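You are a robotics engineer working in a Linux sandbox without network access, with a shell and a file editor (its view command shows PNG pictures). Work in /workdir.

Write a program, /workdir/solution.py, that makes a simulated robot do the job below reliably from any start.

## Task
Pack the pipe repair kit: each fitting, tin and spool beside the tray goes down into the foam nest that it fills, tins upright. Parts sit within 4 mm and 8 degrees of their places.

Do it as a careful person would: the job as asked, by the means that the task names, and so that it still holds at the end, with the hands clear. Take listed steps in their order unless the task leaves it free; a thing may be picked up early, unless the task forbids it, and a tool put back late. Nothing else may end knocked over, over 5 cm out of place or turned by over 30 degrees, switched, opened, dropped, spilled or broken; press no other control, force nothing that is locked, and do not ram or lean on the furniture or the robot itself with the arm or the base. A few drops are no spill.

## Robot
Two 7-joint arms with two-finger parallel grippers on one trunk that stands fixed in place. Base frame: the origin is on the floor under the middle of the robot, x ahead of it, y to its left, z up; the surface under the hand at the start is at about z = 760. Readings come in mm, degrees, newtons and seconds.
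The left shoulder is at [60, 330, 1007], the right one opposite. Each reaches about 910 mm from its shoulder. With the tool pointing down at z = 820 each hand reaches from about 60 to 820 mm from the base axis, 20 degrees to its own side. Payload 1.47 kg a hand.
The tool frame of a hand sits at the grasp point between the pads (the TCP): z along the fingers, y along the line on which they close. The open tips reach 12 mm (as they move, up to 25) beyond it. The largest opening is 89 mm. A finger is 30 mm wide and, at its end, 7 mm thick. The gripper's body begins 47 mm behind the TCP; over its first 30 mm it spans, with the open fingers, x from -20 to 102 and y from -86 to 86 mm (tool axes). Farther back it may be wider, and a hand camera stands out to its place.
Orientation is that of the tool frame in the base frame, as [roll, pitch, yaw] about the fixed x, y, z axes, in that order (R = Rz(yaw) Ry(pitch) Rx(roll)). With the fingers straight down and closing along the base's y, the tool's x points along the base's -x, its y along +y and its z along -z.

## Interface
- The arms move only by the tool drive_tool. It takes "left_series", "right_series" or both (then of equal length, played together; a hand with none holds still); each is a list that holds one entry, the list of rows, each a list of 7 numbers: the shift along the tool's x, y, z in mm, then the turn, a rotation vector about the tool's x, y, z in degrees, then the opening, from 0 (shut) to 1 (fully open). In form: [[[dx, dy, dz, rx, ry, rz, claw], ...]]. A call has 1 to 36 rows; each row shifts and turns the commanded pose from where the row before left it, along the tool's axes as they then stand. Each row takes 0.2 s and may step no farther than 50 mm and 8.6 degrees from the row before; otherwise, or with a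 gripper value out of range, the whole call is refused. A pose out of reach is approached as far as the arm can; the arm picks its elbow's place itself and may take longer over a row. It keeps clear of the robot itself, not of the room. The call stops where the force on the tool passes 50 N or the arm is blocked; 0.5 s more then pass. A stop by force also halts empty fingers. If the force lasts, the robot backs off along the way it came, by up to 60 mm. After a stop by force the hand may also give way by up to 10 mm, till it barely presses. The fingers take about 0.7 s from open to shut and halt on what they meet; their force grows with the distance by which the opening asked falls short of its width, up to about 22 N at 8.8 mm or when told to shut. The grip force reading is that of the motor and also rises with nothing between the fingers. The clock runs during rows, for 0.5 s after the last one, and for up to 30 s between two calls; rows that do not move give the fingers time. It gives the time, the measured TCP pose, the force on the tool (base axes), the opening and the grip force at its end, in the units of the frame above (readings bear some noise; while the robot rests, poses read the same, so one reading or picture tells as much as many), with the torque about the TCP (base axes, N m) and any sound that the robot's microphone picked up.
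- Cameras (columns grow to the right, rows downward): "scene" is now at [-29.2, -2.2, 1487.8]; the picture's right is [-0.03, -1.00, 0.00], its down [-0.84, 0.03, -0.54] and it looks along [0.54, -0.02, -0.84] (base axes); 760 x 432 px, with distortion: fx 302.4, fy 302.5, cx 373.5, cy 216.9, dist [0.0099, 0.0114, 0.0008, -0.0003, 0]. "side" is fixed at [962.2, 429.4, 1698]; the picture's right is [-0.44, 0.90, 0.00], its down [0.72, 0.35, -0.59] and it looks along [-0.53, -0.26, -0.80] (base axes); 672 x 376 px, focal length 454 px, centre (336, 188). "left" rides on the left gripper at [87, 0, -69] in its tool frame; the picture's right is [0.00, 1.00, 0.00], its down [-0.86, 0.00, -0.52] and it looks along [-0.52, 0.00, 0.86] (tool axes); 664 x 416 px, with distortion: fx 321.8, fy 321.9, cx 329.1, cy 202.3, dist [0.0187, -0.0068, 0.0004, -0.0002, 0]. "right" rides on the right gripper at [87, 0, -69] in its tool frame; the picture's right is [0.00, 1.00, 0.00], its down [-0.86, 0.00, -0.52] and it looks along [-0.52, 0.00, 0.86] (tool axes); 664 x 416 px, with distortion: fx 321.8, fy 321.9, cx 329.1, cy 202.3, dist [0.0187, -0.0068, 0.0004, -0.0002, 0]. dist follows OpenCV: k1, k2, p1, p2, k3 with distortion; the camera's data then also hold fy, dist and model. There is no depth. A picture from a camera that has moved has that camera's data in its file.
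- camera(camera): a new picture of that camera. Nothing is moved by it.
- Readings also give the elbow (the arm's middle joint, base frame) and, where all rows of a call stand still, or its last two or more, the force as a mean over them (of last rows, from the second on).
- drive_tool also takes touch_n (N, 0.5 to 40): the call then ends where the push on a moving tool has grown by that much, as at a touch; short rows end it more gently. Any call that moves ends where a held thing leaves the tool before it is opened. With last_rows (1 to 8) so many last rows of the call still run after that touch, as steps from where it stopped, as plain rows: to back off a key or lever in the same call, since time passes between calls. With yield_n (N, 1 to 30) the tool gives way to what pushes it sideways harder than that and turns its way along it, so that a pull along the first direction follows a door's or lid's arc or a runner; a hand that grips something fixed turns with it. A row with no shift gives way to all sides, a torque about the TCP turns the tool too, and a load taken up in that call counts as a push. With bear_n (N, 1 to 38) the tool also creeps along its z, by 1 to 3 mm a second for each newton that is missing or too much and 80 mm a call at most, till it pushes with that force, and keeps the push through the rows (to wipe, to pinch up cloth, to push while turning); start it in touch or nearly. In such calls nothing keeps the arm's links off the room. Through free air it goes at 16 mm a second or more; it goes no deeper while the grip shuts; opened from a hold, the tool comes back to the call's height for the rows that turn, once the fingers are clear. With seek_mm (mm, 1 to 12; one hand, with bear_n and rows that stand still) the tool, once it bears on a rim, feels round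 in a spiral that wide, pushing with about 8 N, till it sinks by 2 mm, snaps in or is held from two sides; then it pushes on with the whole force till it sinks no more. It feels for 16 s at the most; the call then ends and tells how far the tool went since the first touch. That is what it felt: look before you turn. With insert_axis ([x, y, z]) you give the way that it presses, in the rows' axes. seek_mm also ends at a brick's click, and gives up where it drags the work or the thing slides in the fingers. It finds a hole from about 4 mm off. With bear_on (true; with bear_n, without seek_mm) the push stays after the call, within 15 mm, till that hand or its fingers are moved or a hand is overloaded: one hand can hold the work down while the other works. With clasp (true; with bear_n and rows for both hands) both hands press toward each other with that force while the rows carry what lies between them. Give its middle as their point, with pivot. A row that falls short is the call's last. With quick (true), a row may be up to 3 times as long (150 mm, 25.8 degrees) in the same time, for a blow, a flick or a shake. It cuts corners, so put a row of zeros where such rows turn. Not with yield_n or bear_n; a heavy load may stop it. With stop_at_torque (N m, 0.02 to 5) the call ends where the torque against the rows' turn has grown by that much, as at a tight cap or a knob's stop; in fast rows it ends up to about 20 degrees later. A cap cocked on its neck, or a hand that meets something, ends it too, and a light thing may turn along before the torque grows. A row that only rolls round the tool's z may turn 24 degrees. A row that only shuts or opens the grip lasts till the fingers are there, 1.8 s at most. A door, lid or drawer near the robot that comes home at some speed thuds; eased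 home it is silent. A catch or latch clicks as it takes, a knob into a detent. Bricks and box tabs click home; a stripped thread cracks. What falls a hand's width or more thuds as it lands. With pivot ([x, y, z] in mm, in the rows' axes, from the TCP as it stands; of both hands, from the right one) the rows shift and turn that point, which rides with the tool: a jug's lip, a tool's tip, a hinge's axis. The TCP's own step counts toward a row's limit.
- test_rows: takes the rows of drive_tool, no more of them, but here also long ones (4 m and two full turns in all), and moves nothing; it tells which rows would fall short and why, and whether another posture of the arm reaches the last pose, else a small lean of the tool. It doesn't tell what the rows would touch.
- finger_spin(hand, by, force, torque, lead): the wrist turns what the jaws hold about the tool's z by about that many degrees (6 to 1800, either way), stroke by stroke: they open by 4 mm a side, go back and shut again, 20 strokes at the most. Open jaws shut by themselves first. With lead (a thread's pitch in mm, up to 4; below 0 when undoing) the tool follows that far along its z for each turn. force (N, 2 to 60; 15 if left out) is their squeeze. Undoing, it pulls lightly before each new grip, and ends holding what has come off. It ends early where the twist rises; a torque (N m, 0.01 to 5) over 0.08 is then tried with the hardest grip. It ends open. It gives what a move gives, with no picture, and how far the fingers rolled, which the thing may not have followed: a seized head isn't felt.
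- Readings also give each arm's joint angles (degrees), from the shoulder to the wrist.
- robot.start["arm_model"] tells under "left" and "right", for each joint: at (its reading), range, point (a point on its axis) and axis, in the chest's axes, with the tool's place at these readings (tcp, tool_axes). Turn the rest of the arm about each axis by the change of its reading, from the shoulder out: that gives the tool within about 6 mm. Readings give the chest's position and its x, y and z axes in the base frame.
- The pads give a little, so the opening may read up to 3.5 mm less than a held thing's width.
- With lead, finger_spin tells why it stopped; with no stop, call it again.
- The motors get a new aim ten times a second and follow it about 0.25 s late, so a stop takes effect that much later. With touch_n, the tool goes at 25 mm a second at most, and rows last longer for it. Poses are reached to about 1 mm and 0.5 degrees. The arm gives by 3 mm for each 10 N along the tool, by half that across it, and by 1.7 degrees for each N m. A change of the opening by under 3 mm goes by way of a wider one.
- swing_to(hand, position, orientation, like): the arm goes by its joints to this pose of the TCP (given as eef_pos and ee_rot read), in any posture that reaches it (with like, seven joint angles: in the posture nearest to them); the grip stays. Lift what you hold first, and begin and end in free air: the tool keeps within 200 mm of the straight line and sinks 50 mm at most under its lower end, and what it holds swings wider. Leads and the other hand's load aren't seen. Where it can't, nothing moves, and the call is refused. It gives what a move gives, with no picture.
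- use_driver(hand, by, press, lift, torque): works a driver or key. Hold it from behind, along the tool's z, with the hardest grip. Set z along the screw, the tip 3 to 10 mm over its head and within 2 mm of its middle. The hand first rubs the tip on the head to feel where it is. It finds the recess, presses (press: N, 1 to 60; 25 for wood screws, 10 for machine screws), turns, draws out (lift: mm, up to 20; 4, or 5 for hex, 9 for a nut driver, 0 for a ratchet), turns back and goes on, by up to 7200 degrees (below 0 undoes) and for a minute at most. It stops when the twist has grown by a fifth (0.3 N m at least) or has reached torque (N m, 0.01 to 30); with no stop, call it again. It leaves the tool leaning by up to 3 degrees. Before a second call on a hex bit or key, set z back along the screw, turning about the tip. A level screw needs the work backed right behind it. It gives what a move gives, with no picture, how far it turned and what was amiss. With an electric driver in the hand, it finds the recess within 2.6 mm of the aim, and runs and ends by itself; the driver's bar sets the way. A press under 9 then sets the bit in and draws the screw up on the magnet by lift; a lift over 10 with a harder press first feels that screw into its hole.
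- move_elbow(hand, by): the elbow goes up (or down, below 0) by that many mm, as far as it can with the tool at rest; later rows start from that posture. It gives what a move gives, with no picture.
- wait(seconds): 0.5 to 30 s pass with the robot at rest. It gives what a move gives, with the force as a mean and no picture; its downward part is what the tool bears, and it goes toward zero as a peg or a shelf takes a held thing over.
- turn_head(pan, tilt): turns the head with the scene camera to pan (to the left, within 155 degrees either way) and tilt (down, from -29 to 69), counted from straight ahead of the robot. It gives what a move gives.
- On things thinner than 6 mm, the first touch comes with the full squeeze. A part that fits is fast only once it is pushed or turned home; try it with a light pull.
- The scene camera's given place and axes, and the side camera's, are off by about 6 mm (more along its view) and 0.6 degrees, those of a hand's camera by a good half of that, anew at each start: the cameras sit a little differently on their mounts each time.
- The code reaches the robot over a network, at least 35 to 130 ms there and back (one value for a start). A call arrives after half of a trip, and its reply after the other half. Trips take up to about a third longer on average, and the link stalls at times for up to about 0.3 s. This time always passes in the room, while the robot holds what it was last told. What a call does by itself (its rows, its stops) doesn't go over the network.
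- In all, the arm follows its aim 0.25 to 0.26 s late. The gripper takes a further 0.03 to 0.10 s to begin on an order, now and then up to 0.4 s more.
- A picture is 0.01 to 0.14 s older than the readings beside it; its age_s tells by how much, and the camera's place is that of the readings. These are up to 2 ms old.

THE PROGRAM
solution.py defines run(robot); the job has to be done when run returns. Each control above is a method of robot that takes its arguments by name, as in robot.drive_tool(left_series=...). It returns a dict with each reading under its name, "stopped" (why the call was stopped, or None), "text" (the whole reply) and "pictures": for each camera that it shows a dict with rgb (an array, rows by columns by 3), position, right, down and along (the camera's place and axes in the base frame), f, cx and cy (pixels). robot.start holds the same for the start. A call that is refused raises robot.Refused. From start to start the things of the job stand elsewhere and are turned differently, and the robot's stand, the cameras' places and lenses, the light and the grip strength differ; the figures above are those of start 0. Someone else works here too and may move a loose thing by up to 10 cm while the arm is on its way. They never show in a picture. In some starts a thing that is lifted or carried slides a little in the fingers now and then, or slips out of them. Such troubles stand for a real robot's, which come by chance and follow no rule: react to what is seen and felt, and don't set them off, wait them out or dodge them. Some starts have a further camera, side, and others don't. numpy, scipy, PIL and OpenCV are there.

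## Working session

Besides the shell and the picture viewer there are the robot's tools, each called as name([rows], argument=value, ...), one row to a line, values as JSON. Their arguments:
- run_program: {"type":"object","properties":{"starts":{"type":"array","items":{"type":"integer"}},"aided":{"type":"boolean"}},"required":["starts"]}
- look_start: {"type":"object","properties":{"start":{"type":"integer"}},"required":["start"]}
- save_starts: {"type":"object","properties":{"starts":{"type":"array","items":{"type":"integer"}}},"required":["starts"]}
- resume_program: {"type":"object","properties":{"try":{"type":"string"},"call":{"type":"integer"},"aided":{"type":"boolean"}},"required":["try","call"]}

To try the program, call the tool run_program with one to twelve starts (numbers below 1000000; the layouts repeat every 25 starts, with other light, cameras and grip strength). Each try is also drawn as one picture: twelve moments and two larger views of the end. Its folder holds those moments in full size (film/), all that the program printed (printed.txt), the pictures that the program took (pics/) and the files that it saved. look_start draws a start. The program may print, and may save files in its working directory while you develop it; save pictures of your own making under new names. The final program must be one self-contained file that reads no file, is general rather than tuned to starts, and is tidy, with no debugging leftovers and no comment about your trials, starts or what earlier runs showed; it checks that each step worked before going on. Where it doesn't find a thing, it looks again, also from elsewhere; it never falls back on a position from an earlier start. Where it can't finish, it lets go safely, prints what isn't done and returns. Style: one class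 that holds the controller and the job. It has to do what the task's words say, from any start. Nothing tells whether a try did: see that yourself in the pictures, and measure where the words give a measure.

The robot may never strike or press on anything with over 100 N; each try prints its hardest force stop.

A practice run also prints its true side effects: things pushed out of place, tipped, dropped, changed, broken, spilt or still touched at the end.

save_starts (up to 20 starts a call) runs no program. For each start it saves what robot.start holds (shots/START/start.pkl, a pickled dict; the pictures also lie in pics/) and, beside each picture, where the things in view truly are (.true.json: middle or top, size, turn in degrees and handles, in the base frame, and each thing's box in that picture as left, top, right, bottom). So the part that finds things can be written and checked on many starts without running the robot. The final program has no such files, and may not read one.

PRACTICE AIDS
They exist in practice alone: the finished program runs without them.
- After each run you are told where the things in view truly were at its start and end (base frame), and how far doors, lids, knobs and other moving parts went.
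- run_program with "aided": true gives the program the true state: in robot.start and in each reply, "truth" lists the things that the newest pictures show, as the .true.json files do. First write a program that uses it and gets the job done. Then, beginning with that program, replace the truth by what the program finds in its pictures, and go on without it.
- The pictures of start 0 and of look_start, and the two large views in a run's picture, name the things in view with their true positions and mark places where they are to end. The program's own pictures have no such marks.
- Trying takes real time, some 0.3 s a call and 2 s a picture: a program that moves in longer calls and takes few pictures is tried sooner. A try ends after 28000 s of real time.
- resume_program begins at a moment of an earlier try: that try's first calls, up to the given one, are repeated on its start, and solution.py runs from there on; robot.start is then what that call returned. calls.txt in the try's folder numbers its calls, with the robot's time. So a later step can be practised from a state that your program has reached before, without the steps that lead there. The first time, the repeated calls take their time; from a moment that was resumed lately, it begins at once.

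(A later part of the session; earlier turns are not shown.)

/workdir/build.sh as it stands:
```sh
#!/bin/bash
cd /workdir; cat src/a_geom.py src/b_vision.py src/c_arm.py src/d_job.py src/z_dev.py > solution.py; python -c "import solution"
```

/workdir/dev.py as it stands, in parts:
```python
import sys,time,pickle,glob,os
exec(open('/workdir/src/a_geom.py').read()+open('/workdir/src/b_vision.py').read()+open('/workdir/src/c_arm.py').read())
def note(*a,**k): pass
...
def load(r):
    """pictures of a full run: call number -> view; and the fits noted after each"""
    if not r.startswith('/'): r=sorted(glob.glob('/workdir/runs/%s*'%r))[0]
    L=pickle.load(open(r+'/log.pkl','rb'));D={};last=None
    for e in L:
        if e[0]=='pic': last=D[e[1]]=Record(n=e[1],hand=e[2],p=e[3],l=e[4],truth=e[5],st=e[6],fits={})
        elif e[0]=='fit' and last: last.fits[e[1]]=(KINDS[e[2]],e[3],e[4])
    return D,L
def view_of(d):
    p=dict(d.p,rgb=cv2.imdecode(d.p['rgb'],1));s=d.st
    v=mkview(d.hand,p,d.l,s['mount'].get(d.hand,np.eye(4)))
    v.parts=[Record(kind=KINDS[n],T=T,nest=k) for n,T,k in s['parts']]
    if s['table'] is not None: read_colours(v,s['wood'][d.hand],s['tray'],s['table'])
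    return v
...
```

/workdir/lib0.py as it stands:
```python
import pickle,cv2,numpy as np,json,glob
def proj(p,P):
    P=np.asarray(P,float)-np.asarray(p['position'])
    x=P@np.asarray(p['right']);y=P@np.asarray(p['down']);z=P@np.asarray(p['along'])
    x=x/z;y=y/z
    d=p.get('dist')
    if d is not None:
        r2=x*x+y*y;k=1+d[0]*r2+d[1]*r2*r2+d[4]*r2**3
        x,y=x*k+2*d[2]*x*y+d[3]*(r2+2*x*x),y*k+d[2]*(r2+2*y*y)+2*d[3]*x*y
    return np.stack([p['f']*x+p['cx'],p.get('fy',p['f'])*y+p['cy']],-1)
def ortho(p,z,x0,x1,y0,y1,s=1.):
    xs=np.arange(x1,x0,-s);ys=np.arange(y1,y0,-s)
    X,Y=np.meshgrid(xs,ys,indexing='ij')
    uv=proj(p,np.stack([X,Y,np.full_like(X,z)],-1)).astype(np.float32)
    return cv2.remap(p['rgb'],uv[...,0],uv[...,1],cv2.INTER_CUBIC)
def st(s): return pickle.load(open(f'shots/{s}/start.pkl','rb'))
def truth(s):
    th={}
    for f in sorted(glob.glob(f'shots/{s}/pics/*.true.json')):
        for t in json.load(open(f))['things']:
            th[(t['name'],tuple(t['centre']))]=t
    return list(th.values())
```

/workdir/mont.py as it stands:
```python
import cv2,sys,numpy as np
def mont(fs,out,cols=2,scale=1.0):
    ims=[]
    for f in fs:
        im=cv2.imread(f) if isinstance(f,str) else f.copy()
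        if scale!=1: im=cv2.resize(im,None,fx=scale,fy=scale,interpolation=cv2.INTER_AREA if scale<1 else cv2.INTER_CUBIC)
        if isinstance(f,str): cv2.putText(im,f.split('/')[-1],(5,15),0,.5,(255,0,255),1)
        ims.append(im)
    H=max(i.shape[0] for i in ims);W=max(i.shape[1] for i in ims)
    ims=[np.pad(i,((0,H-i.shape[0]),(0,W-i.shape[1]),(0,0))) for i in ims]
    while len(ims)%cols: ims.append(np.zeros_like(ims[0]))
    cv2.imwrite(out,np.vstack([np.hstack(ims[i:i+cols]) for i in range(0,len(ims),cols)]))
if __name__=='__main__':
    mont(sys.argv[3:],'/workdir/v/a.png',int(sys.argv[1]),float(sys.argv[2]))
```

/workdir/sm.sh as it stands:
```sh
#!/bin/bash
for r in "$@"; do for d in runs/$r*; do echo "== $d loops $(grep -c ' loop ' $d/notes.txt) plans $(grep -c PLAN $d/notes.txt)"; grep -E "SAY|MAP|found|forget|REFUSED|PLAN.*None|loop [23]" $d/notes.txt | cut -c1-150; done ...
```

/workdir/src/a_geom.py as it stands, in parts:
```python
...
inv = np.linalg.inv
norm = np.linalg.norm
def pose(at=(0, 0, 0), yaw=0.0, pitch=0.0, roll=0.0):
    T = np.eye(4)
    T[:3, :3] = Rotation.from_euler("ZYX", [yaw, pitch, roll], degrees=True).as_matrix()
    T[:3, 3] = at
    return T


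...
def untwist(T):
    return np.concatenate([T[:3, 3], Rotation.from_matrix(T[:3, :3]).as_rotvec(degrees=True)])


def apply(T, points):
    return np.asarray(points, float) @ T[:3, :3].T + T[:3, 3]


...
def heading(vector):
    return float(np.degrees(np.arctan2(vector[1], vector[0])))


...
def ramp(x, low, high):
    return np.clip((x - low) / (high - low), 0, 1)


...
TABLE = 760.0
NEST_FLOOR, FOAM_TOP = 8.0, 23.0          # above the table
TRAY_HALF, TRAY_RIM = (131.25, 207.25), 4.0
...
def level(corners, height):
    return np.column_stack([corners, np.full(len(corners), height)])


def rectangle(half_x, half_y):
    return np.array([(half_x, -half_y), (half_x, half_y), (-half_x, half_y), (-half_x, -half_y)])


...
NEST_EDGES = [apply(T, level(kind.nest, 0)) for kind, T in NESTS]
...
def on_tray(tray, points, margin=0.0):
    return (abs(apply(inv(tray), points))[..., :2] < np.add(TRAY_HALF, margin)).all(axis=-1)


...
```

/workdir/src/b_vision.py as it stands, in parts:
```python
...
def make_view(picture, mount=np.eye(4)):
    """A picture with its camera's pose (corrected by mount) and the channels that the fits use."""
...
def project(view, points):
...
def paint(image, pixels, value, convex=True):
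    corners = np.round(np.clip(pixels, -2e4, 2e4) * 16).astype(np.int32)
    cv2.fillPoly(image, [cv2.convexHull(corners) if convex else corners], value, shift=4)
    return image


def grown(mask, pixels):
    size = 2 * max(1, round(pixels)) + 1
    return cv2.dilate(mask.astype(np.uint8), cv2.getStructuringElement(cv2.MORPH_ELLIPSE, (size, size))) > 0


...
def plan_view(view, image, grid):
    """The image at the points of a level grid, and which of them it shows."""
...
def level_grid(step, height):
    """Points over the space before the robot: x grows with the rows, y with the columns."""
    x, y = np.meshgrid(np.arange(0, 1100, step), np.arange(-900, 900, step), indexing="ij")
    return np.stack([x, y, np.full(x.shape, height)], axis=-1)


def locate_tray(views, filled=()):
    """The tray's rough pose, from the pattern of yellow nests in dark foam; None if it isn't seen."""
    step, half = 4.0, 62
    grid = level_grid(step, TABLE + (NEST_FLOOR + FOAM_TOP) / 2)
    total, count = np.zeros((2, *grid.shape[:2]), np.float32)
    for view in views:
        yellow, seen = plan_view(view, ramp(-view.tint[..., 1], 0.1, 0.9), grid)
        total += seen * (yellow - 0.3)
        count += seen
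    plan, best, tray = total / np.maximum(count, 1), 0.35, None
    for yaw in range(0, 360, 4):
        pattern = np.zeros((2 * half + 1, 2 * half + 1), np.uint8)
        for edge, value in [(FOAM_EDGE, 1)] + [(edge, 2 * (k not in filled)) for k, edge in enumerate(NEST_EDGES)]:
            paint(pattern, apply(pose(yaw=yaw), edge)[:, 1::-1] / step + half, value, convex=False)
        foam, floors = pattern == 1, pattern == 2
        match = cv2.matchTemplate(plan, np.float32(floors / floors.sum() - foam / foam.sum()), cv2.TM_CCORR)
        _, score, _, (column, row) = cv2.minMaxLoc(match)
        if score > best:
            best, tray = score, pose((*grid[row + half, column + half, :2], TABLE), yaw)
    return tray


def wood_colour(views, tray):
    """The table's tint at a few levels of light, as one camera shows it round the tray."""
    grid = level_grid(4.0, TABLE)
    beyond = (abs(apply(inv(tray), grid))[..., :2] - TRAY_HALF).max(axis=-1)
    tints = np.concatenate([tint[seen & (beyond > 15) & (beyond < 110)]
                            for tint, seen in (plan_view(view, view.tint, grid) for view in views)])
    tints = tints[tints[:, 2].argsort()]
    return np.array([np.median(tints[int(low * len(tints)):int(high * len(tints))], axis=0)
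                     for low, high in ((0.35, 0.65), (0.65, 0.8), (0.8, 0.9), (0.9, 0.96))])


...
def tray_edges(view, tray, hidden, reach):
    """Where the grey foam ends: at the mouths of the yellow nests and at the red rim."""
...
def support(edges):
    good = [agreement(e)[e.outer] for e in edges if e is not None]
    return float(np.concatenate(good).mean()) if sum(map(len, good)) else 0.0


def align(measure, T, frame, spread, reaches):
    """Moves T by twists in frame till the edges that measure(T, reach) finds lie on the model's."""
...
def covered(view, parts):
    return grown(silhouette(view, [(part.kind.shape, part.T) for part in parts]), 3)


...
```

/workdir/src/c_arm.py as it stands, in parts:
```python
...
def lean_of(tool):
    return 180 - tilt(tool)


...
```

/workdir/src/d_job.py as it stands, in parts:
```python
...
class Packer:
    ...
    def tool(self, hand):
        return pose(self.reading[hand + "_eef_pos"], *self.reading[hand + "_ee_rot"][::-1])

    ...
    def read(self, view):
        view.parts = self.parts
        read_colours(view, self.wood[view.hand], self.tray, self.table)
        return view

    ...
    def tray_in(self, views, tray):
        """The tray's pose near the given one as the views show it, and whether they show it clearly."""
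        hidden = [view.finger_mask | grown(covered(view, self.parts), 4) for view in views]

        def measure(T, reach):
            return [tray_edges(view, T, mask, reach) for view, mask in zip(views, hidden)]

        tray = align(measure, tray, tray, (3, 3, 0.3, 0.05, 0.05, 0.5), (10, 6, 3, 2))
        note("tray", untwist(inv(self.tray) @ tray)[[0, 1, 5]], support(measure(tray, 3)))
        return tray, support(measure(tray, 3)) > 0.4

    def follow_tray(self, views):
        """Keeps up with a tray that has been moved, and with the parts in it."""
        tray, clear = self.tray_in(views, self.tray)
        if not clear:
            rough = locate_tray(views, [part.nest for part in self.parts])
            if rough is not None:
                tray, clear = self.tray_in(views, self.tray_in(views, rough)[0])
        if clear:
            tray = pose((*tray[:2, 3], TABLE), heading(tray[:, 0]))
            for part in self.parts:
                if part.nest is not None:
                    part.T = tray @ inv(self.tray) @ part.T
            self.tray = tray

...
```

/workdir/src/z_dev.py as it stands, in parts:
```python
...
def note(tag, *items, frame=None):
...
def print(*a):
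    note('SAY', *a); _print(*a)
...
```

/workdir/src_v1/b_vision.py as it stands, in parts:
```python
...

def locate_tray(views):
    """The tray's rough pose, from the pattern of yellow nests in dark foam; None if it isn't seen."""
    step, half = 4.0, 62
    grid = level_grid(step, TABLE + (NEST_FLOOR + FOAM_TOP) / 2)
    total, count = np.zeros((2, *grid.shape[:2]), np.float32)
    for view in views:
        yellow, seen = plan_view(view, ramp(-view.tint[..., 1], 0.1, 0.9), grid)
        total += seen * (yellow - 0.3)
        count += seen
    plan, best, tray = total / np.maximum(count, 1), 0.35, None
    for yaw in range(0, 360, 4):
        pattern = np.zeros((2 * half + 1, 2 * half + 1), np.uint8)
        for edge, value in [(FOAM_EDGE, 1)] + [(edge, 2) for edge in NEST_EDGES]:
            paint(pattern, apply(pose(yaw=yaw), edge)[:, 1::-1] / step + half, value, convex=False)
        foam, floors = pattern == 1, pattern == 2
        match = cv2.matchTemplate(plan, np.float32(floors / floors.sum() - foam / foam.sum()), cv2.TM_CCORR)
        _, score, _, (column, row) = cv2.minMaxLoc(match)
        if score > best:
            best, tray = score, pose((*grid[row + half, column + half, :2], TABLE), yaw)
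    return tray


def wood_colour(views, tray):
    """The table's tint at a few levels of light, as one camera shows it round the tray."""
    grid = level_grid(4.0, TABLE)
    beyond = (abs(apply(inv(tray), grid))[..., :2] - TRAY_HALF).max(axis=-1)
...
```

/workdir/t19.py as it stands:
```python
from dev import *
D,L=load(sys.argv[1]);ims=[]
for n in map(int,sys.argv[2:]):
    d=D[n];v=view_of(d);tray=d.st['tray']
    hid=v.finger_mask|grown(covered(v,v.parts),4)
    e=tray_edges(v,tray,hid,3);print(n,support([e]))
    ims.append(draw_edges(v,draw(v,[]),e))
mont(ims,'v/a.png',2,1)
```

```bash
cd /workdir && python - <<'E'
p='src/b_vision.py';s=open(p).read()
a=s.index('def locate_tray');b=s.index('def wood_colour')
s=s[:a]+'''def locate_tray(views):
    """The tray's rough pose, from the pattern of bright nests in dark foam; None if it isn't seen."""
    step, half = 4.0, 68
    grid = level_grid(step, TABLE + FOAM_TOP)
    total, count = np.zeros((2, *grid.shape[:2]), np.float32)
    for view in views:
        _, blue, light = cv2.split(view.tint)
        bright, seen = plan_view(view, np.maximum(ramp(-blue, 0.3, 0.9), ramp(light, 4.3, 5.0)), grid)
        total += seen * (bright - 0.5)
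        count += seen
    plan, best, tray = total / np.maximum(count, 1), 0.25, None
    edges = [level(rectangle(*np.add(TRAY_HALF, margin)), 0) for margin in (20, 0)] + NEST_EDGES
    for yaw in range(0, 360, 4):
        pattern = np.zeros((2 * half + 1, 2 * half + 1), np.uint8)
        for k, edge in enumerate(edges):
            paint(pattern, apply(pose(yaw=yaw), edge)[:, 1::-1] / step + half, 1 if k == 1 else 2, convex=False)
        dark, bright = pattern == 1, pattern == 2
        match = cv2.matchTemplate(plan, np.float32(bright / bright.sum() - dark / dark.sum()), cv2.TM_CCORR)
        _, score, _, (column, row) = cv2.minMaxLoc(match)
        if score > best:
            best, tray = score, pose((*grid[row + half, column + half, :2], TABLE), yaw)
    return tray


'''+s[b:]
open(p,'w').write(s)
p='src/d_job.py';s=open(p).read()
s=s.replace("locate_tray(views, [part.nest for part in self.parts])","locate_tray(views)")
open(p,'w').write(s)
E
cat > t22.py <<'E'
from dev import *
rng=np.random.default_rng(0);G=[];B=[]
def tray_in(v,tray):
    hid=v.finger_mask|grown(covered(v,v.parts),4)
    m=lambda T,r:[tray_edges(v,T,hid,r)]
    T=align(m,tray,tray,(3,3,.3,.05,.05,.5),(10,6,3,2));e=m(T,3)[0]
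    return T,support([e]),0 if e is None else len(e.merit)
for r in sorted(glob.glob('runs/01[12]_*')):
    D,L=load('/workdir/'+r);ns=sorted(D)
    for n in [n for n in ns if ('tight' in D[n].fits and 'grip' not in D[n].fits)]:
        v=view_of(D[n]);tray=D[n].st['tray']
        T,s,c=tray_in(v,tray);G.append((s,c,r,n))
        a=rng.uniform(0,6.28);d=rng.uniform(20,100)
        T,s,c=tray_in(v,tray@pose((d*np.cos(a),d*np.sin(a),0),rng.normal()*3));B.append((s,c,r,n,untwist(inv(tray)@T)[[0,1,5]]))
for g in sorted(G)[:10]:print(g)
for g in sorted(B,key=lambda g:-g[0])[:10]:print(g)
for s in range(40):
    T=locate_tray([make_view(p) for p in st(s)['pictures'].values()]);print(s,T if T is None else (T[:2,3],round(heading(T[:,0]))),end=';')
E
python t22.py
```

```text
(0.19520052432407356, 112, 'runs/012_start9', 240)
(0.20741667440415043, 107, 'runs/012_start9', 245)
(0.2536612564867193, 110, 'runs/012_start8', 270)
(0.255745178190272, 122, 'runs/012_start8', 252)
(0.259813238507937, 114, 'runs/012_start8', 265)
(0.314749957176677, 114, 'runs/012_start11', 287)
(0.3163747848608555, 117, 'runs/012_start11', 282)
(0.3522281264752406, 103, 'runs/012_start11', 300)
(0.3646561167864985, 160, 'runs/012_start11', 203)
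(0.3688482425180727, 102, 'runs/012_start11', 305)
(0.3148827146125843, 217, 'runs/012_start6', 279, array([-0.19, 85.79, -0.  ]))
(0.23407881612239165, 109, 'runs/012_start6', 204, array([-0.63, 67.02,  0.31]))
(0.23229744236079886, 261, 'runs/011_start3', 187, array([ -1.75, -59.11,   1.4 ]))
(0.22994414565468385, 251, 'runs/012_start9', 200, array([ 0.22, 25.45, -0.02]))
(0.19323272244377215, 327, 'runs/012_start12', 106, array([24.84, -0.42, -0.02]))
(0.15459795052086728, 212, 'runs/012_start11', 218, array([ -0.33, -44.35,  -0.14]))
(0.1481085850707257, 299, 'runs/012_start6', 66, array([  0.1 , -38.97,  -0.7 ]))
(0.14219815888468632, 119, 'runs/012_start11', 66, array([ 6.46, 95.56, -2.13]))
(0.12644404974304327, 119, 'runs/012_start11', 180, array([68.11, 34.24,  0.15]))
(0.10861806953745336, 77, 'runs/012_start8', 161, array([-47.86,  21.22,  -0.86]))
0 (array([468.,  68.]), 0);1 (array([468.,  68.]), 0);2 (array([468., -28.]), 0);3 (array([468.,  72.]), 0);4 (array([468., 116.]), 0);5 (array([468., 120.]), 0);6 (array([468.,  20.]), 0);7 (array([472.,  16.]), 0);8 (array([468.,  68.]), 0);9 (array([468., 120.]), 0);10 (array([472.,  68.]), 0);11 (array([468., -24.]), 0);12 (array([468.,  68.]), 0);13 (array([468.,  68.]), 0);14 (array([472.,  20.]), 0);15 (array([476.,  72.]), 0);16 (array([468., -32.]), 0);17 (array([472., 120.]), 0);18 (array([468., 116.]), 0);19 (array([468.,  72.]), 0);20 (array([468., -32.]), 0);21 (array([464.,  20.]), 0);22 (array([468.,  20.]), 0);23 (array([468., 120.]), 0);24 (array([472., -32.]), 0);25 (array([468.,  64.]), 0);26 (array([472.,  68.]), 0);27 (array([468., -36.]), 0);28 (array([472.,  68.]), 0);29 (array([472., 120.]), 0);30 (array([468., 120.]), 0);31 (array([468.,  20.]), 0);32 (array([472.,  20.]), 0);33 (array([472.,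  68.]), 0);34 (array([472., 120.]), 0);35 (array([468.,  72.]), 0);36 (array([468., -28.]), 0);37 (array([472.,  68.]), 0);38 (array([468.,  68.]), 0);39 (array([472.,  20.]), 0);
```

```bash
cd /workdir && python t19.py 012_start9 240 245 && cp v/a.png v/b.png && python t19.py 012_start8 270 252 && python -c "
import cv2,numpy as np
cv2.imwrite('v/a.png',np.vstack([cv2.imread('v/b.png'),cv2.imread('v/a.png')]))"
```

```text
240 0.2026455415104526
245 0.17755150881658865
270 0.27985039888537283
252 0.23751856337692714
```

View /workdir/v/a.png

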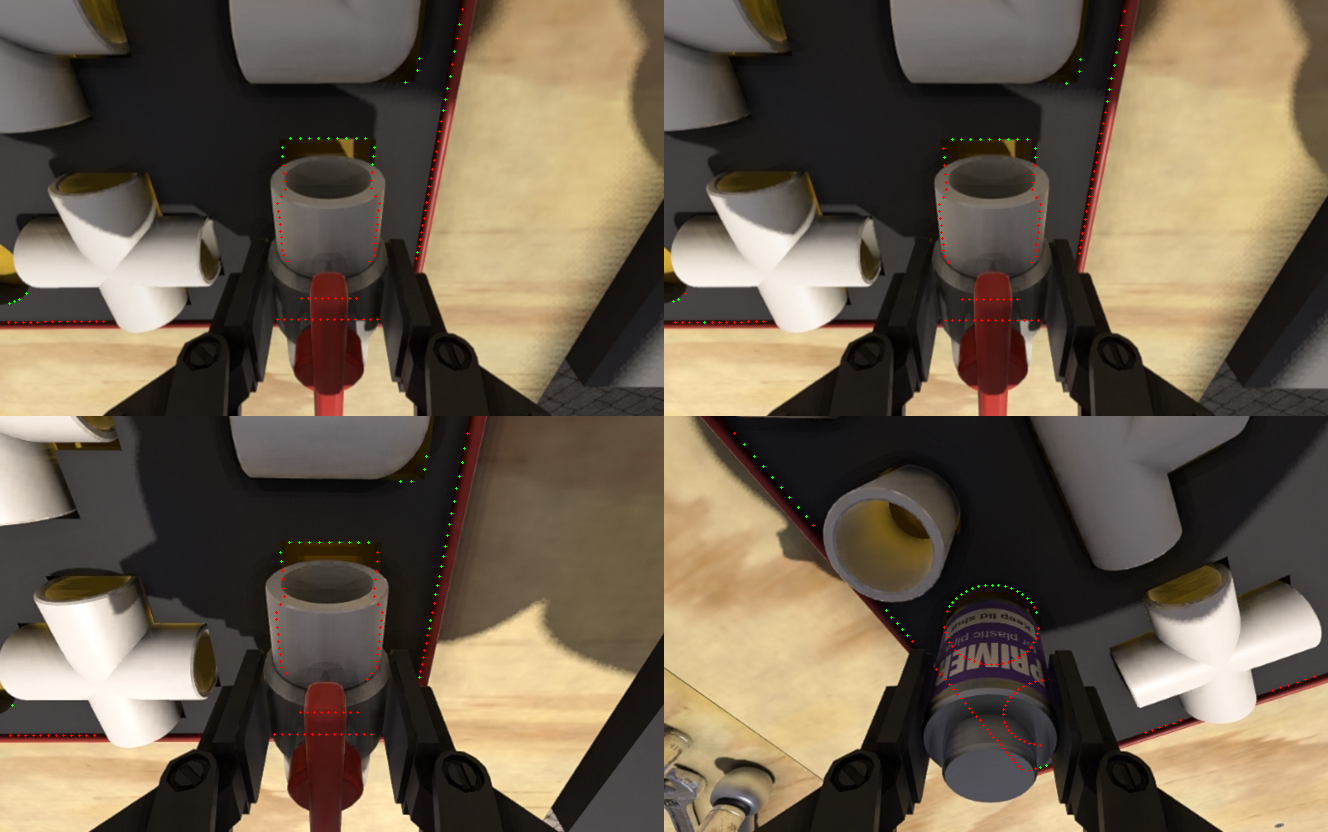

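```bash
cd /workdir && python - <<'E'
s=open('t22.py').read()
s=s.replace("v=view_of(D[n]);tray=D[n].st['tray']","v=view_of(D[n]);tray=D[n].st['tray'];k,Th,_=D[n].fits['tight'];v.parts.append(Record(kind=k,T=Th))\n        if not on_tray(tray,Th[:3,3]): continue")
s=s[:s.index('for s in range(40)')]
s+='''
r,n='runs/012_start8',270
D,L=load('/workdir/'+r);v=view_of(D[n]);tray=D[n].st['tray'];k,Th,_=D[n].fits['tight'];v.parts.append(Record(kind=k,T=Th))
T=tray_in(v,tray)[0];e=tray_edges(v,T,v.finger_mask|grown(covered(v,v.parts),4),6)
print(np.column_stack([project(v,e.points),e.pixels,e.offset,e.merit])[::3])
'''
open('t22.py','w').write(s)
E
python t22.py
```

```text
(0.38761754750415744, 58, 'runs/012_start9', 240)
(0.3916157347066588, 55, 'runs/012_start9', 245)
(0.49238513463309835, 56, 'runs/012_start11', 305)
(0.5154078189171334, 54, 'runs/012_start11', 300)
(0.5775721381538356, 265, 'runs/012_start6', 95)
(0.5776009675864812, 244, 'runs/011_start5', 93)
(0.6249864794487177, 43, 'runs/012_start8', 252)
(0.6341097162185876, 104, 'runs/012_start11', 198)
(0.6414316117445391, 55, 'runs/012_start8', 270)
(0.6500036825580667, 105, 'runs/012_start11', 203)
(0.4631177882438405, 184, 'runs/011_start5', 278, array([ 0.32, 59.28, -0.02]))
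(0.34725875236616627, 211, 'runs/011_start3', 187, array([ -1.37, -58.6 ,   1.37]))
(0.3114246774138066, 285, 'runs/011_start3', 298, array([-0.14, 90.41, -0.03]))
(0.31001547117225053, 125, 'runs/012_start9', 200, array([-55.96,  -0.56,   0.04]))
(0.3086383835716946, 136, 'runs/012_start11', 241, array([ -0.21, -44.2 ,   0.03]))
(0.21432936022242302, 261, 'runs/012_start6', 324, array([94.53, -0.5 , -0.06]))
(0.193176436372324, 269, 'runs/012_start9', 93, array([  0.53, -32.59,  -0.29]))
(0.18723817512739535, 215, 'runs/012_start12', 146, array([24.72, -0.15, -0.41]))
(0.15546296617029073, 268, 'runs/012_start9', 147, array([ -5.95, -58.5 ,  -2.73]))
(0.13891194603406412, 175, 'runs/011_start5', 160, array([ -0.18, -59.73,   0.05]))
[[466.82  16.08  -7.25  -2.1    0.  ]
 [458.38  58.36  -0.08  -0.03   1.  ]
 [450.93  95.82   0.33   0.11   1.  ]
 [444.3  129.24   0.58   0.2    1.  ]
 [438.37 159.27   0.07   0.03   1.  ]
 [433.03 186.42   0.29   0.11   1.  ]
 [428.2  211.09  -0.02  -0.01   0.39]
 [423.8  233.63   0.24   0.1    0.1 ]
 [419.79 254.31   0.71   0.31   0.02]
 [ 85.18 318.13  -7.25  -3.49   0.  ]
 [ 62.3  318.24  -7.25  -3.47   0.  ]
 [ 39.38 318.34  -7.25  -3.45   0.  ]
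 [ 16.46 318.42  -7.25  -3.43   0.  ]
 [423.75  51.4    2.63   0.83   1.  ]
 [376.78 135.07   3.85   1.42   0.9 ]
 [347.94 125.25  -0.06  -0.02   1.  ]
 [318.26 125.15  -0.19  -0.07   1.  ]
 [288.55 125.04  -0.4   -0.14   1.  ]]
```

```bash
cd /workdir && cat > t23.py <<'E'
from dev import *
r,n='runs/012_start8',270
D,L=load('/workdir/'+r);v=view_of(D[n])
for y in range(310,332):print(y,v.rgb[y,62],v.warmth[y,62].round(1),(v.tint[y,62,0]-v.tint[y,62,1]).round(2))
E
python t23.py
```

```text
310 [71 67 68] 3.0 0.06
311 [70 67 67] 2.9 0.06
312 [69 66 66] 2.8 0.06
313 [70 67 68] 2.5 0.06
314 [67 65 65] 2.6 0.06
315 [67 64 64] 4.1 0.09
316 [71 65 64] 7.6 0.17
317 [49 37 36] 13.6 0.43
318 [31 10 10] 21.4 1.04
319 [38  9  8] 30.8 1.73
320 [50 12  9] 42.7 1.94
321 [74 21 17] 58.4 1.87
322 [106  33  28] 77.2 1.74
323 [139  48  42] 94.8 1.63
324 [161  61  51] 106.2 1.49
325 [177  84  65] 108.1 1.18
326 [216 146 113] 101.6 0.82
327 [246 199 155] 92.2 0.6
328 [237 203 153] 85.4 0.52
329 [233 202 151] 82.4 0.5
330 [232 202 151] 81.0 0.49
331 [232 203 152] 80.3 0.48
```

```bash
cd /workdir && sed -i 's/return tray, support(measure(tray, 3)) > 0.4/return tray, support(measure(tray, 3)) > 0.35/' src/d_job.py && cat > src/y_drop.py <<'E'

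# ---- practice only: lets go of parts on the way, to try the recovery
DROP = dict(p=0.5, most=8)
class Dropper(Packer):
    dropping = False
    def __init__(s, robot):
        super().__init__(robot); s.rng = np.random.default_rng(int(abs(sum(robot.start['right_eef_pos']) * 100)) + DROP.get('seed', 0)); s.drops = 0; s.last = None
    def carry(s, plan):
        s.dropping = s.drops < DROP['most'] and plan.part.kind.name != s.last and s.rng.random() < DROP.get(plan.part.kind.name, DROP['p']) and max(lean_of(s.aim[plan.hand]), lean_of(plan.place @ inv(plan.held))) < 25
        s.cur = plan
        if not s.dropping: s.last = None
        super().carry(plan)
    def drive(s, hand, steps, **limits):
        if not s.dropping: return super().drive(hand, steps, **limits)
        s.dropping = False; s.drops += 1; s.last = s.cur.part.kind.name
        r = int(s.rng.integers(len(steps) // 4, len(steps) - 1))
        super().drive(hand, steps[:r]) if s.rng.random() < 0.3 else None
        done = norm((s.aim[hand] - s.start_aim)[:3, 3]) > 1 if hasattr(s, 'start_aim') else False
        return None
E
cat > src/y_drop.py <<'E'

# ---- practice only: lets go of parts on the way, to try the recovery
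DROP = dict(p=0.5, most=8)
class Packer(Packer):
    dropping = False
    def __init__(s, robot):
        super().__init__(robot); s.rng = np.random.default_rng(int(abs(sum(robot.start['right_eef_pos']) * 100)) + DROP.get('seed', 0)); s.drops = 0; s.last = None
    def carry(s, plan):
        s.dropping = s.drops < DROP['most'] and plan.part.kind.name != s.last and s.rng.random() < DROP.get(plan.part.kind.name, DROP['p']) and max(lean_of(s.aim[plan.hand]), lean_of(plan.place @ inv(plan.held))) < 25
        s.cur = plan
        if not s.dropping: s.last = None
        super().carry(plan)
    def drive(s, hand, steps, **limits):
        if not s.dropping: return super().drive(hand, steps, **limits)
        s.dropping = False; s.drops += 1; s.last = s.cur.part.kind.name
        steps = steps[:33]
        r = int(s.rng.integers(len(steps) // 4, len(steps) - 1)); wide = min(1.0, (s.cur.width + 14) / 89)
        rows = [[*map(float, st), 0.0 if k < r else wide] for k, st in enumerate((steps + [np.zeros(6)] * 3)[:r + 3])]
        s.reading = s.robot.drive_tool(**{hand + '_series': [rows]})
        s.aim[hand] = s.tool(hand); s.claw[hand] = wide
        note('DROP', s.last, r, len(steps), s.aim[hand][:3, 3], apply(inv(s.tray), s.aim[hand][:3, 3]))
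        return 'let go on purpose; the commanded pose is now the measured one'
E
cat > build.sh <<'E'
#!/bin/bash
cd /workdir; cat src/a_geom.py src/b_vision.py src/c_arm.py src/d_job.py $1 src/z_dev.py > solution.py; python -c "import solution"
E
sed -i 's/SAY|MAP/DROP|SAY|MAP/' sm.sh; ./build.sh src/y_drop.py; grep -h -B1 -A3 '"name"' shots/0/pics/000_scene.true.json | head -5; python - <<'E'
import pickle
L=pickle.load(open('/workdir/runs/012_start6/log.pkl','rb'))
for e in L:
    if e[0]=='pic' and e[1] in(247,):
        print([t for t in e[5] if 'coupling' in t['name']])
    if e[0]=='call' and e[1] in (242,):
        print(e[3],{k:v for k,v in e[4].items() if k not in('truth',)})
E
```

```text
{"time_s": 0.0, "things": [{"name": "cement tin", "centre": [563.0, -367.0, 796.0], "size": [51.0, 51.0, 73.0], "yaw": 40.0, "tilt": 0, "foot_top_z": [760.0, 833.0], "box": [476, 165, 499, 191]}, {"name": "primer tin", "centre": [666.0, 359.0, 792.0], "size": [42.0, 42.0, 65.0], "yaw": -134.0, "tilt": 0, "foot_top_z": [760.0, 825.0], "box": [243, 146, 262, 168]}, {"name": "slip coupling", "centre": [579.0, 471.0, 787.0], "size": [33.0, 33.0, 54.0], "yaw": 3.0, "tilt": 0, "foot_top_z": [760.0, 814.0], "box": [199, 169, 219, 189]}, {"name": "slip coupling", "centre": [453.0, -266.0, 787.0], "size": [33.0, 33.0, 54.0], "yaw": 129.0, "tilt": 0, "foot_top_z": [760.0, 814.0], "box": [453, 199, 469, 219]}, {"name": "slip coupling", "centre": [656.0, -42.0, 787.0], "size": [33.0, 33.0, 54.0], "yaw": -96.0, "tilt": 0, "foot_top_z": [760.0, 814.0], "box": [373, 148, 385, 168]}, {"name": "thread tape spool", "centre": [488.0, 485.0, 771.0], "size": [58.0, 58.0, 23.0], "yaw": 110.0, "tilt": 0, "foot_top_z": [760.0, 783.0], "box": [186, 197, 211, 218]}, {"name": "thread tape spool", "centre":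 [339.0, -420.0, 771.0], "size": [58.0, 58.0, 23.0], "yaw": -59.0, "tilt": 0, "foot_top_z": [760.0, 783.0], "box": [511, 234, 536, 258]}, {"name": "slip cross", "centre": [629.0, -240.0, 777.0], "size": [76.0, 76.0, 33.0], "yaw": 16.0, "tilt": 0, "foot_top_z": [760.0, 793.0], "box": [428, 155, 454, 178]}, {"name": "slip tee", "centre": [476.0, 374.0, 777.0], "size": [76.0, 55.0, 33.0], "yaw": 88.0, "tilt": 0, "foot_top_z": [760.0, 793.0], "box": [221, 199, 253, 219]}, {"name": "slip tee", "centre": [314.0, -195.0, 777.0], "size": [76.0, 55.0, 33.0], "yaw": 87.0, "tilt": 0, "foot_top_z": [760.0, 793.0], "box": [426, 245, 458, 268]}, {"name": "red-handled valve", "centre": [269.0, -100.0, 790.0], "size": [86.0, 42.0, 60.0], "yaw": 174.0, "tilt": 0, "foot_top_z": [760.0, 820.0], "box": [399, 253, 416, 291]}, {"name": "slip elbow", "centre": [661.0, 141.0, 777.0], "size": [55.0, 55.0, 33.0], "yaw": -128.0, "tilt": 0, "foot_top_z": [760.0, 793.0], "box": [312, 150, 329, 170]}, {"name": "slip elbow", "centre": [286.0, 298.0, 777.0], "size": [55.0, 55.0, 33.0], "yaw": -49.0, "tilt": 0, "foot_top_z": [760.0, 793.0], "box": [234, 261, 266, 283]}, {"name": "brass hex plug", "centre": [300.0, 10.0, 775.0], "size": [30.0, 35.0, 31.0], "yaw": -26.0, "tilt": 0, "foot_top_z": [760.0, 791.0], "box": [358, 256, 370, 271]}, {"name": "brass hex plug", "centre": [337.0, 411.0, 775.0], "size": [30.0, 35.0, 31.0], "yaw": -165.0, "tilt": 0, "foot_top_z": [760.0, 791.0], "box": [202, 246, 220, 262]}, {"name": "pipe end cap", "centre": [579.0, 342.0, 773.0], "size": [27.0, 27.0, 26.0], "yaw": 170.0, "tilt": 0, "foot_top_z": [760.0, 787.0], "box": [249, 176, 261, 188]}]}
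{'right_series': [[[0.0009784771227145939, -0.001006105370890964, -18.537261095166286, 8.840116789697932e-19, -6.291481543829853e-20, -7.497048979141572e-16, 0.0], [0.0014300819485129068, -0.0014704616959875239, -27.09292006216606, -8.661657964146446e-20, -6.291481543829853e-20, 4.543375195813257e-17, 0.0], [0.0014300819485697502, -0.0014704616959875239, -27.09292006216606, -8.661657964146446e-20, -2.570404668267353e-19, 4.5433762494255435e-17, 0.0], [0.0009784771227145939, -0.0010061053709478074, -18.537261095166286, 3.0163472424812496e-19, -2.570404668267353e-19, 4.5433762494255435e-17, 0.0], [0.0, 0.0, 0.0, 0.0, 0.0, 0.0, 0.0], [-13.127791555800286, -2.233692045550356, -0.0005406513018897385, -4.126553695678344e-05, -0.00016296562005416873, -1.3911969177011478, 0.0], [-16.70496932815223, -3.2615182143495645, -0.0006456121838027684, -5.604953411235249e-05, -0.00020410090971491603, -1.774768849889485, 0.0], [-19.691561312468707, -4.48189388981956, -0.00069974067844214, -7.154465584319611e-05, -0.00023584698813888737, -2.09576725541614, 0.0], [-22.07097030500887, -5.880107574384169, -0.0007069733264870592, -8.780215159655502e-05, -0.00025820334195432335, -2.34944571787158, 0.0], [-23.83249825892608, -7.408200985876363, -0.0006750296811333101, -0.00010459318829372614, -0.00027151912479295647, -2.531730823866229, 0.0], [-24.975550183823657, -8.991406896753915, -0.0006141062930282715, -0.00012139521015411432, -0.00027649280811967007, -2.640523245027289, 0.0], [-25.51293397452457, -10.536423927742533, -0.000535413801571849, -0.0001374222659115835, -0.0002741199661251996, -2.6766733323621095, 0.0], [-25.4721500223435, -11.94097164528381, -0.0004497239975762568, -0.00015170247021602446, -0.00026558902013527983, -2.6443492167492586, 0.0], [-24.894114938367636, -13.10344504692523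, -0.0003661303405806393, -0.0001631880929451883, -0.0002521449047863652, -2.550697568839919, 0.0], [-23.82950760208263, -13.931281233889251, -0.0002912012247406892, -0.00017087236616610528, -0.00023495217949183483, -2.4049173544868756, 0.0], [-22.333568429147704, -14.346958789691996, -0.00022862283890390245, -0.0001738869035040441, -0.00021498717325368102, -2.21702476029643, 0.0], [-20.46047015376979, -14.291206268858332, -0.00017932070454662608, -0.00017156330187426694, -0.0001929759096552287, -1.9966205607362357, 0.0], [-18.25825055860753, -13.723690549909747, -0.00014195813116657519, -0.0001634559601064876, -0.00016937845132330165, -1.7518900812875855, 0.0], [-15.76489291339908, -12.62192979175893, -0.00011366287094460858, -0.00014933409585578917, -0.00014440813667613775, -1.4889326082565977, 0.0], [-13.005674774352542, -10.979340844940396, -9.083175700652646e-05, -0.00012915629392564596, -0.00011806899090996207, -1.211396615604476, 0.0], [-9.991545299678478, -8.803255880569793, -6.989027622239519e-05, -0.00010304119675504421, -9.019523590803936e-05, -0.9203240695626549, 0.0], [0.0, 0.0, 0.0, 0.0, 0.0, 0.0, 0.0]]]} {'stopped': 'stopped in row 10 (right hand): the held thing left the tool; the commanded pose is now the measured one', 'text': "clock: 414.0\nleft_eef_pos: [300.3, 520.8, 999.9]\nleft_ee_rot: [180.0, 0.1, 100.2]\nleft_ft_force: [0.7, 0.6, -0.3]\nleft_moment: [-0.04, -0.02, 0.0]\nleft_width: 48.5\nleft_finger_force: 0.0\nleft_joint angles: [-38.6, -33.7, 0.2, 141.8, 0.1, 71.9, 61.7]\nleft_elbow: [-33.9, 258.6, 1281.2]\nright_eef_pos: [576.0, -248.6, 903.0]\nright_ee_rot: [179.9, 0.2, -72.2]\nright_ft_force: [0.0, 1.9, -0.1]\nright_moment: [-0.18, -0.03, 0.0]\nright_width: 0.0\nright_finger_force: 20.1\nright_joint angles: [7.9, 13.8, 1.0, 110.6, -0.1, 55.8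, 81.2]\nright_elbow: [177.2, -309.3, 1279.5]\nright joints allow a turn about the tool's z of: [100.0, -260.0]\nchest position: [0.0, 0.4, 1006.9]\nchest axes: [[1.0, 0.0001, 0.0001], [-0.0001, 1.0, -0.0005], [-0.0001, 0.0005, 1.0]]\nhead pan, tilt: [2.9, 57.1]\nheard: thud\nstopped in row 10 (right hand): the held thing left the tool; the commanded pose is now the measured one", 'clock': 414.0, 'left_eef_pos': [300.3, 520.8, 999.9], 'left_ee_rot': [180.0, 0.1, 100.2], 'left_ft_force': [0.7, 0.6, -0.3], 'left_moment': [-0.04, -0.02, 0.0], 'left_width': 48.5, 'left_finger_force': 0.0, 'left_joint angles': [-38.6, -33.7, 0.2, 141.8, 0.1, 71.9, 61.7], 'left_elbow': [-33.9, 258.6, 1281.2], 'right_eef_pos': [576.0, -248.6, 903.0], 'right_ee_rot': [179.9, 0.2, -72.2], 'right_ft_force': [0.0, 1.9, -0.1], 'right_moment': [-0.18, -0.03, 0.0], 'right_width': 0.0, 'right_finger_force': 20.1, 'right_joint angles': [7.9, 13.8, 1.0, 110.6, -0.1, 55.8, 81.2], 'right_elbow': [177.2, -309.3, 1279.5], "right joints allow a turn about the tool's z of": [100.0, -260.0], 'chest position': [0.0, 0.4, 1006.9], 'chest axes': [[1.0, 0.0001, 0.0001], [-0.0001, 1.0, -0.0005], [-0.0001, 0.0005, 1.0]], 'head pan, tilt': [2.9, 57.1], 'heard': 'thud', 'stopped in row 10 (right hand)': 'the held thing left the tool; the commanded pose is now the measured one'}
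[{'name': 'slip coupling', 'centre': [562.0, -55.0, 795.0], 'size': [33.0, 33.0, 54.0], 'yaw': -102.0, 'tilt': 0, 'foot_top_z': [768.0, 822.0]}, {'name': 'slip coupling', 'centre': [591.0, -347.0, 777.0], 'size': [33.0, 33.0, 54.0], 'yaw': -164.0, 'tilt': 90, 'foot_top_z': [756.0, 797.0]}, {'name': 'slip coupling', 'centre': [562.0, 1.0, 795.0], 'size': [33.0, 33.0, 54.0], 'yaw': -176.0, 'tilt': 0, 'foot_top_z': [768.0, 822.0]}]
```

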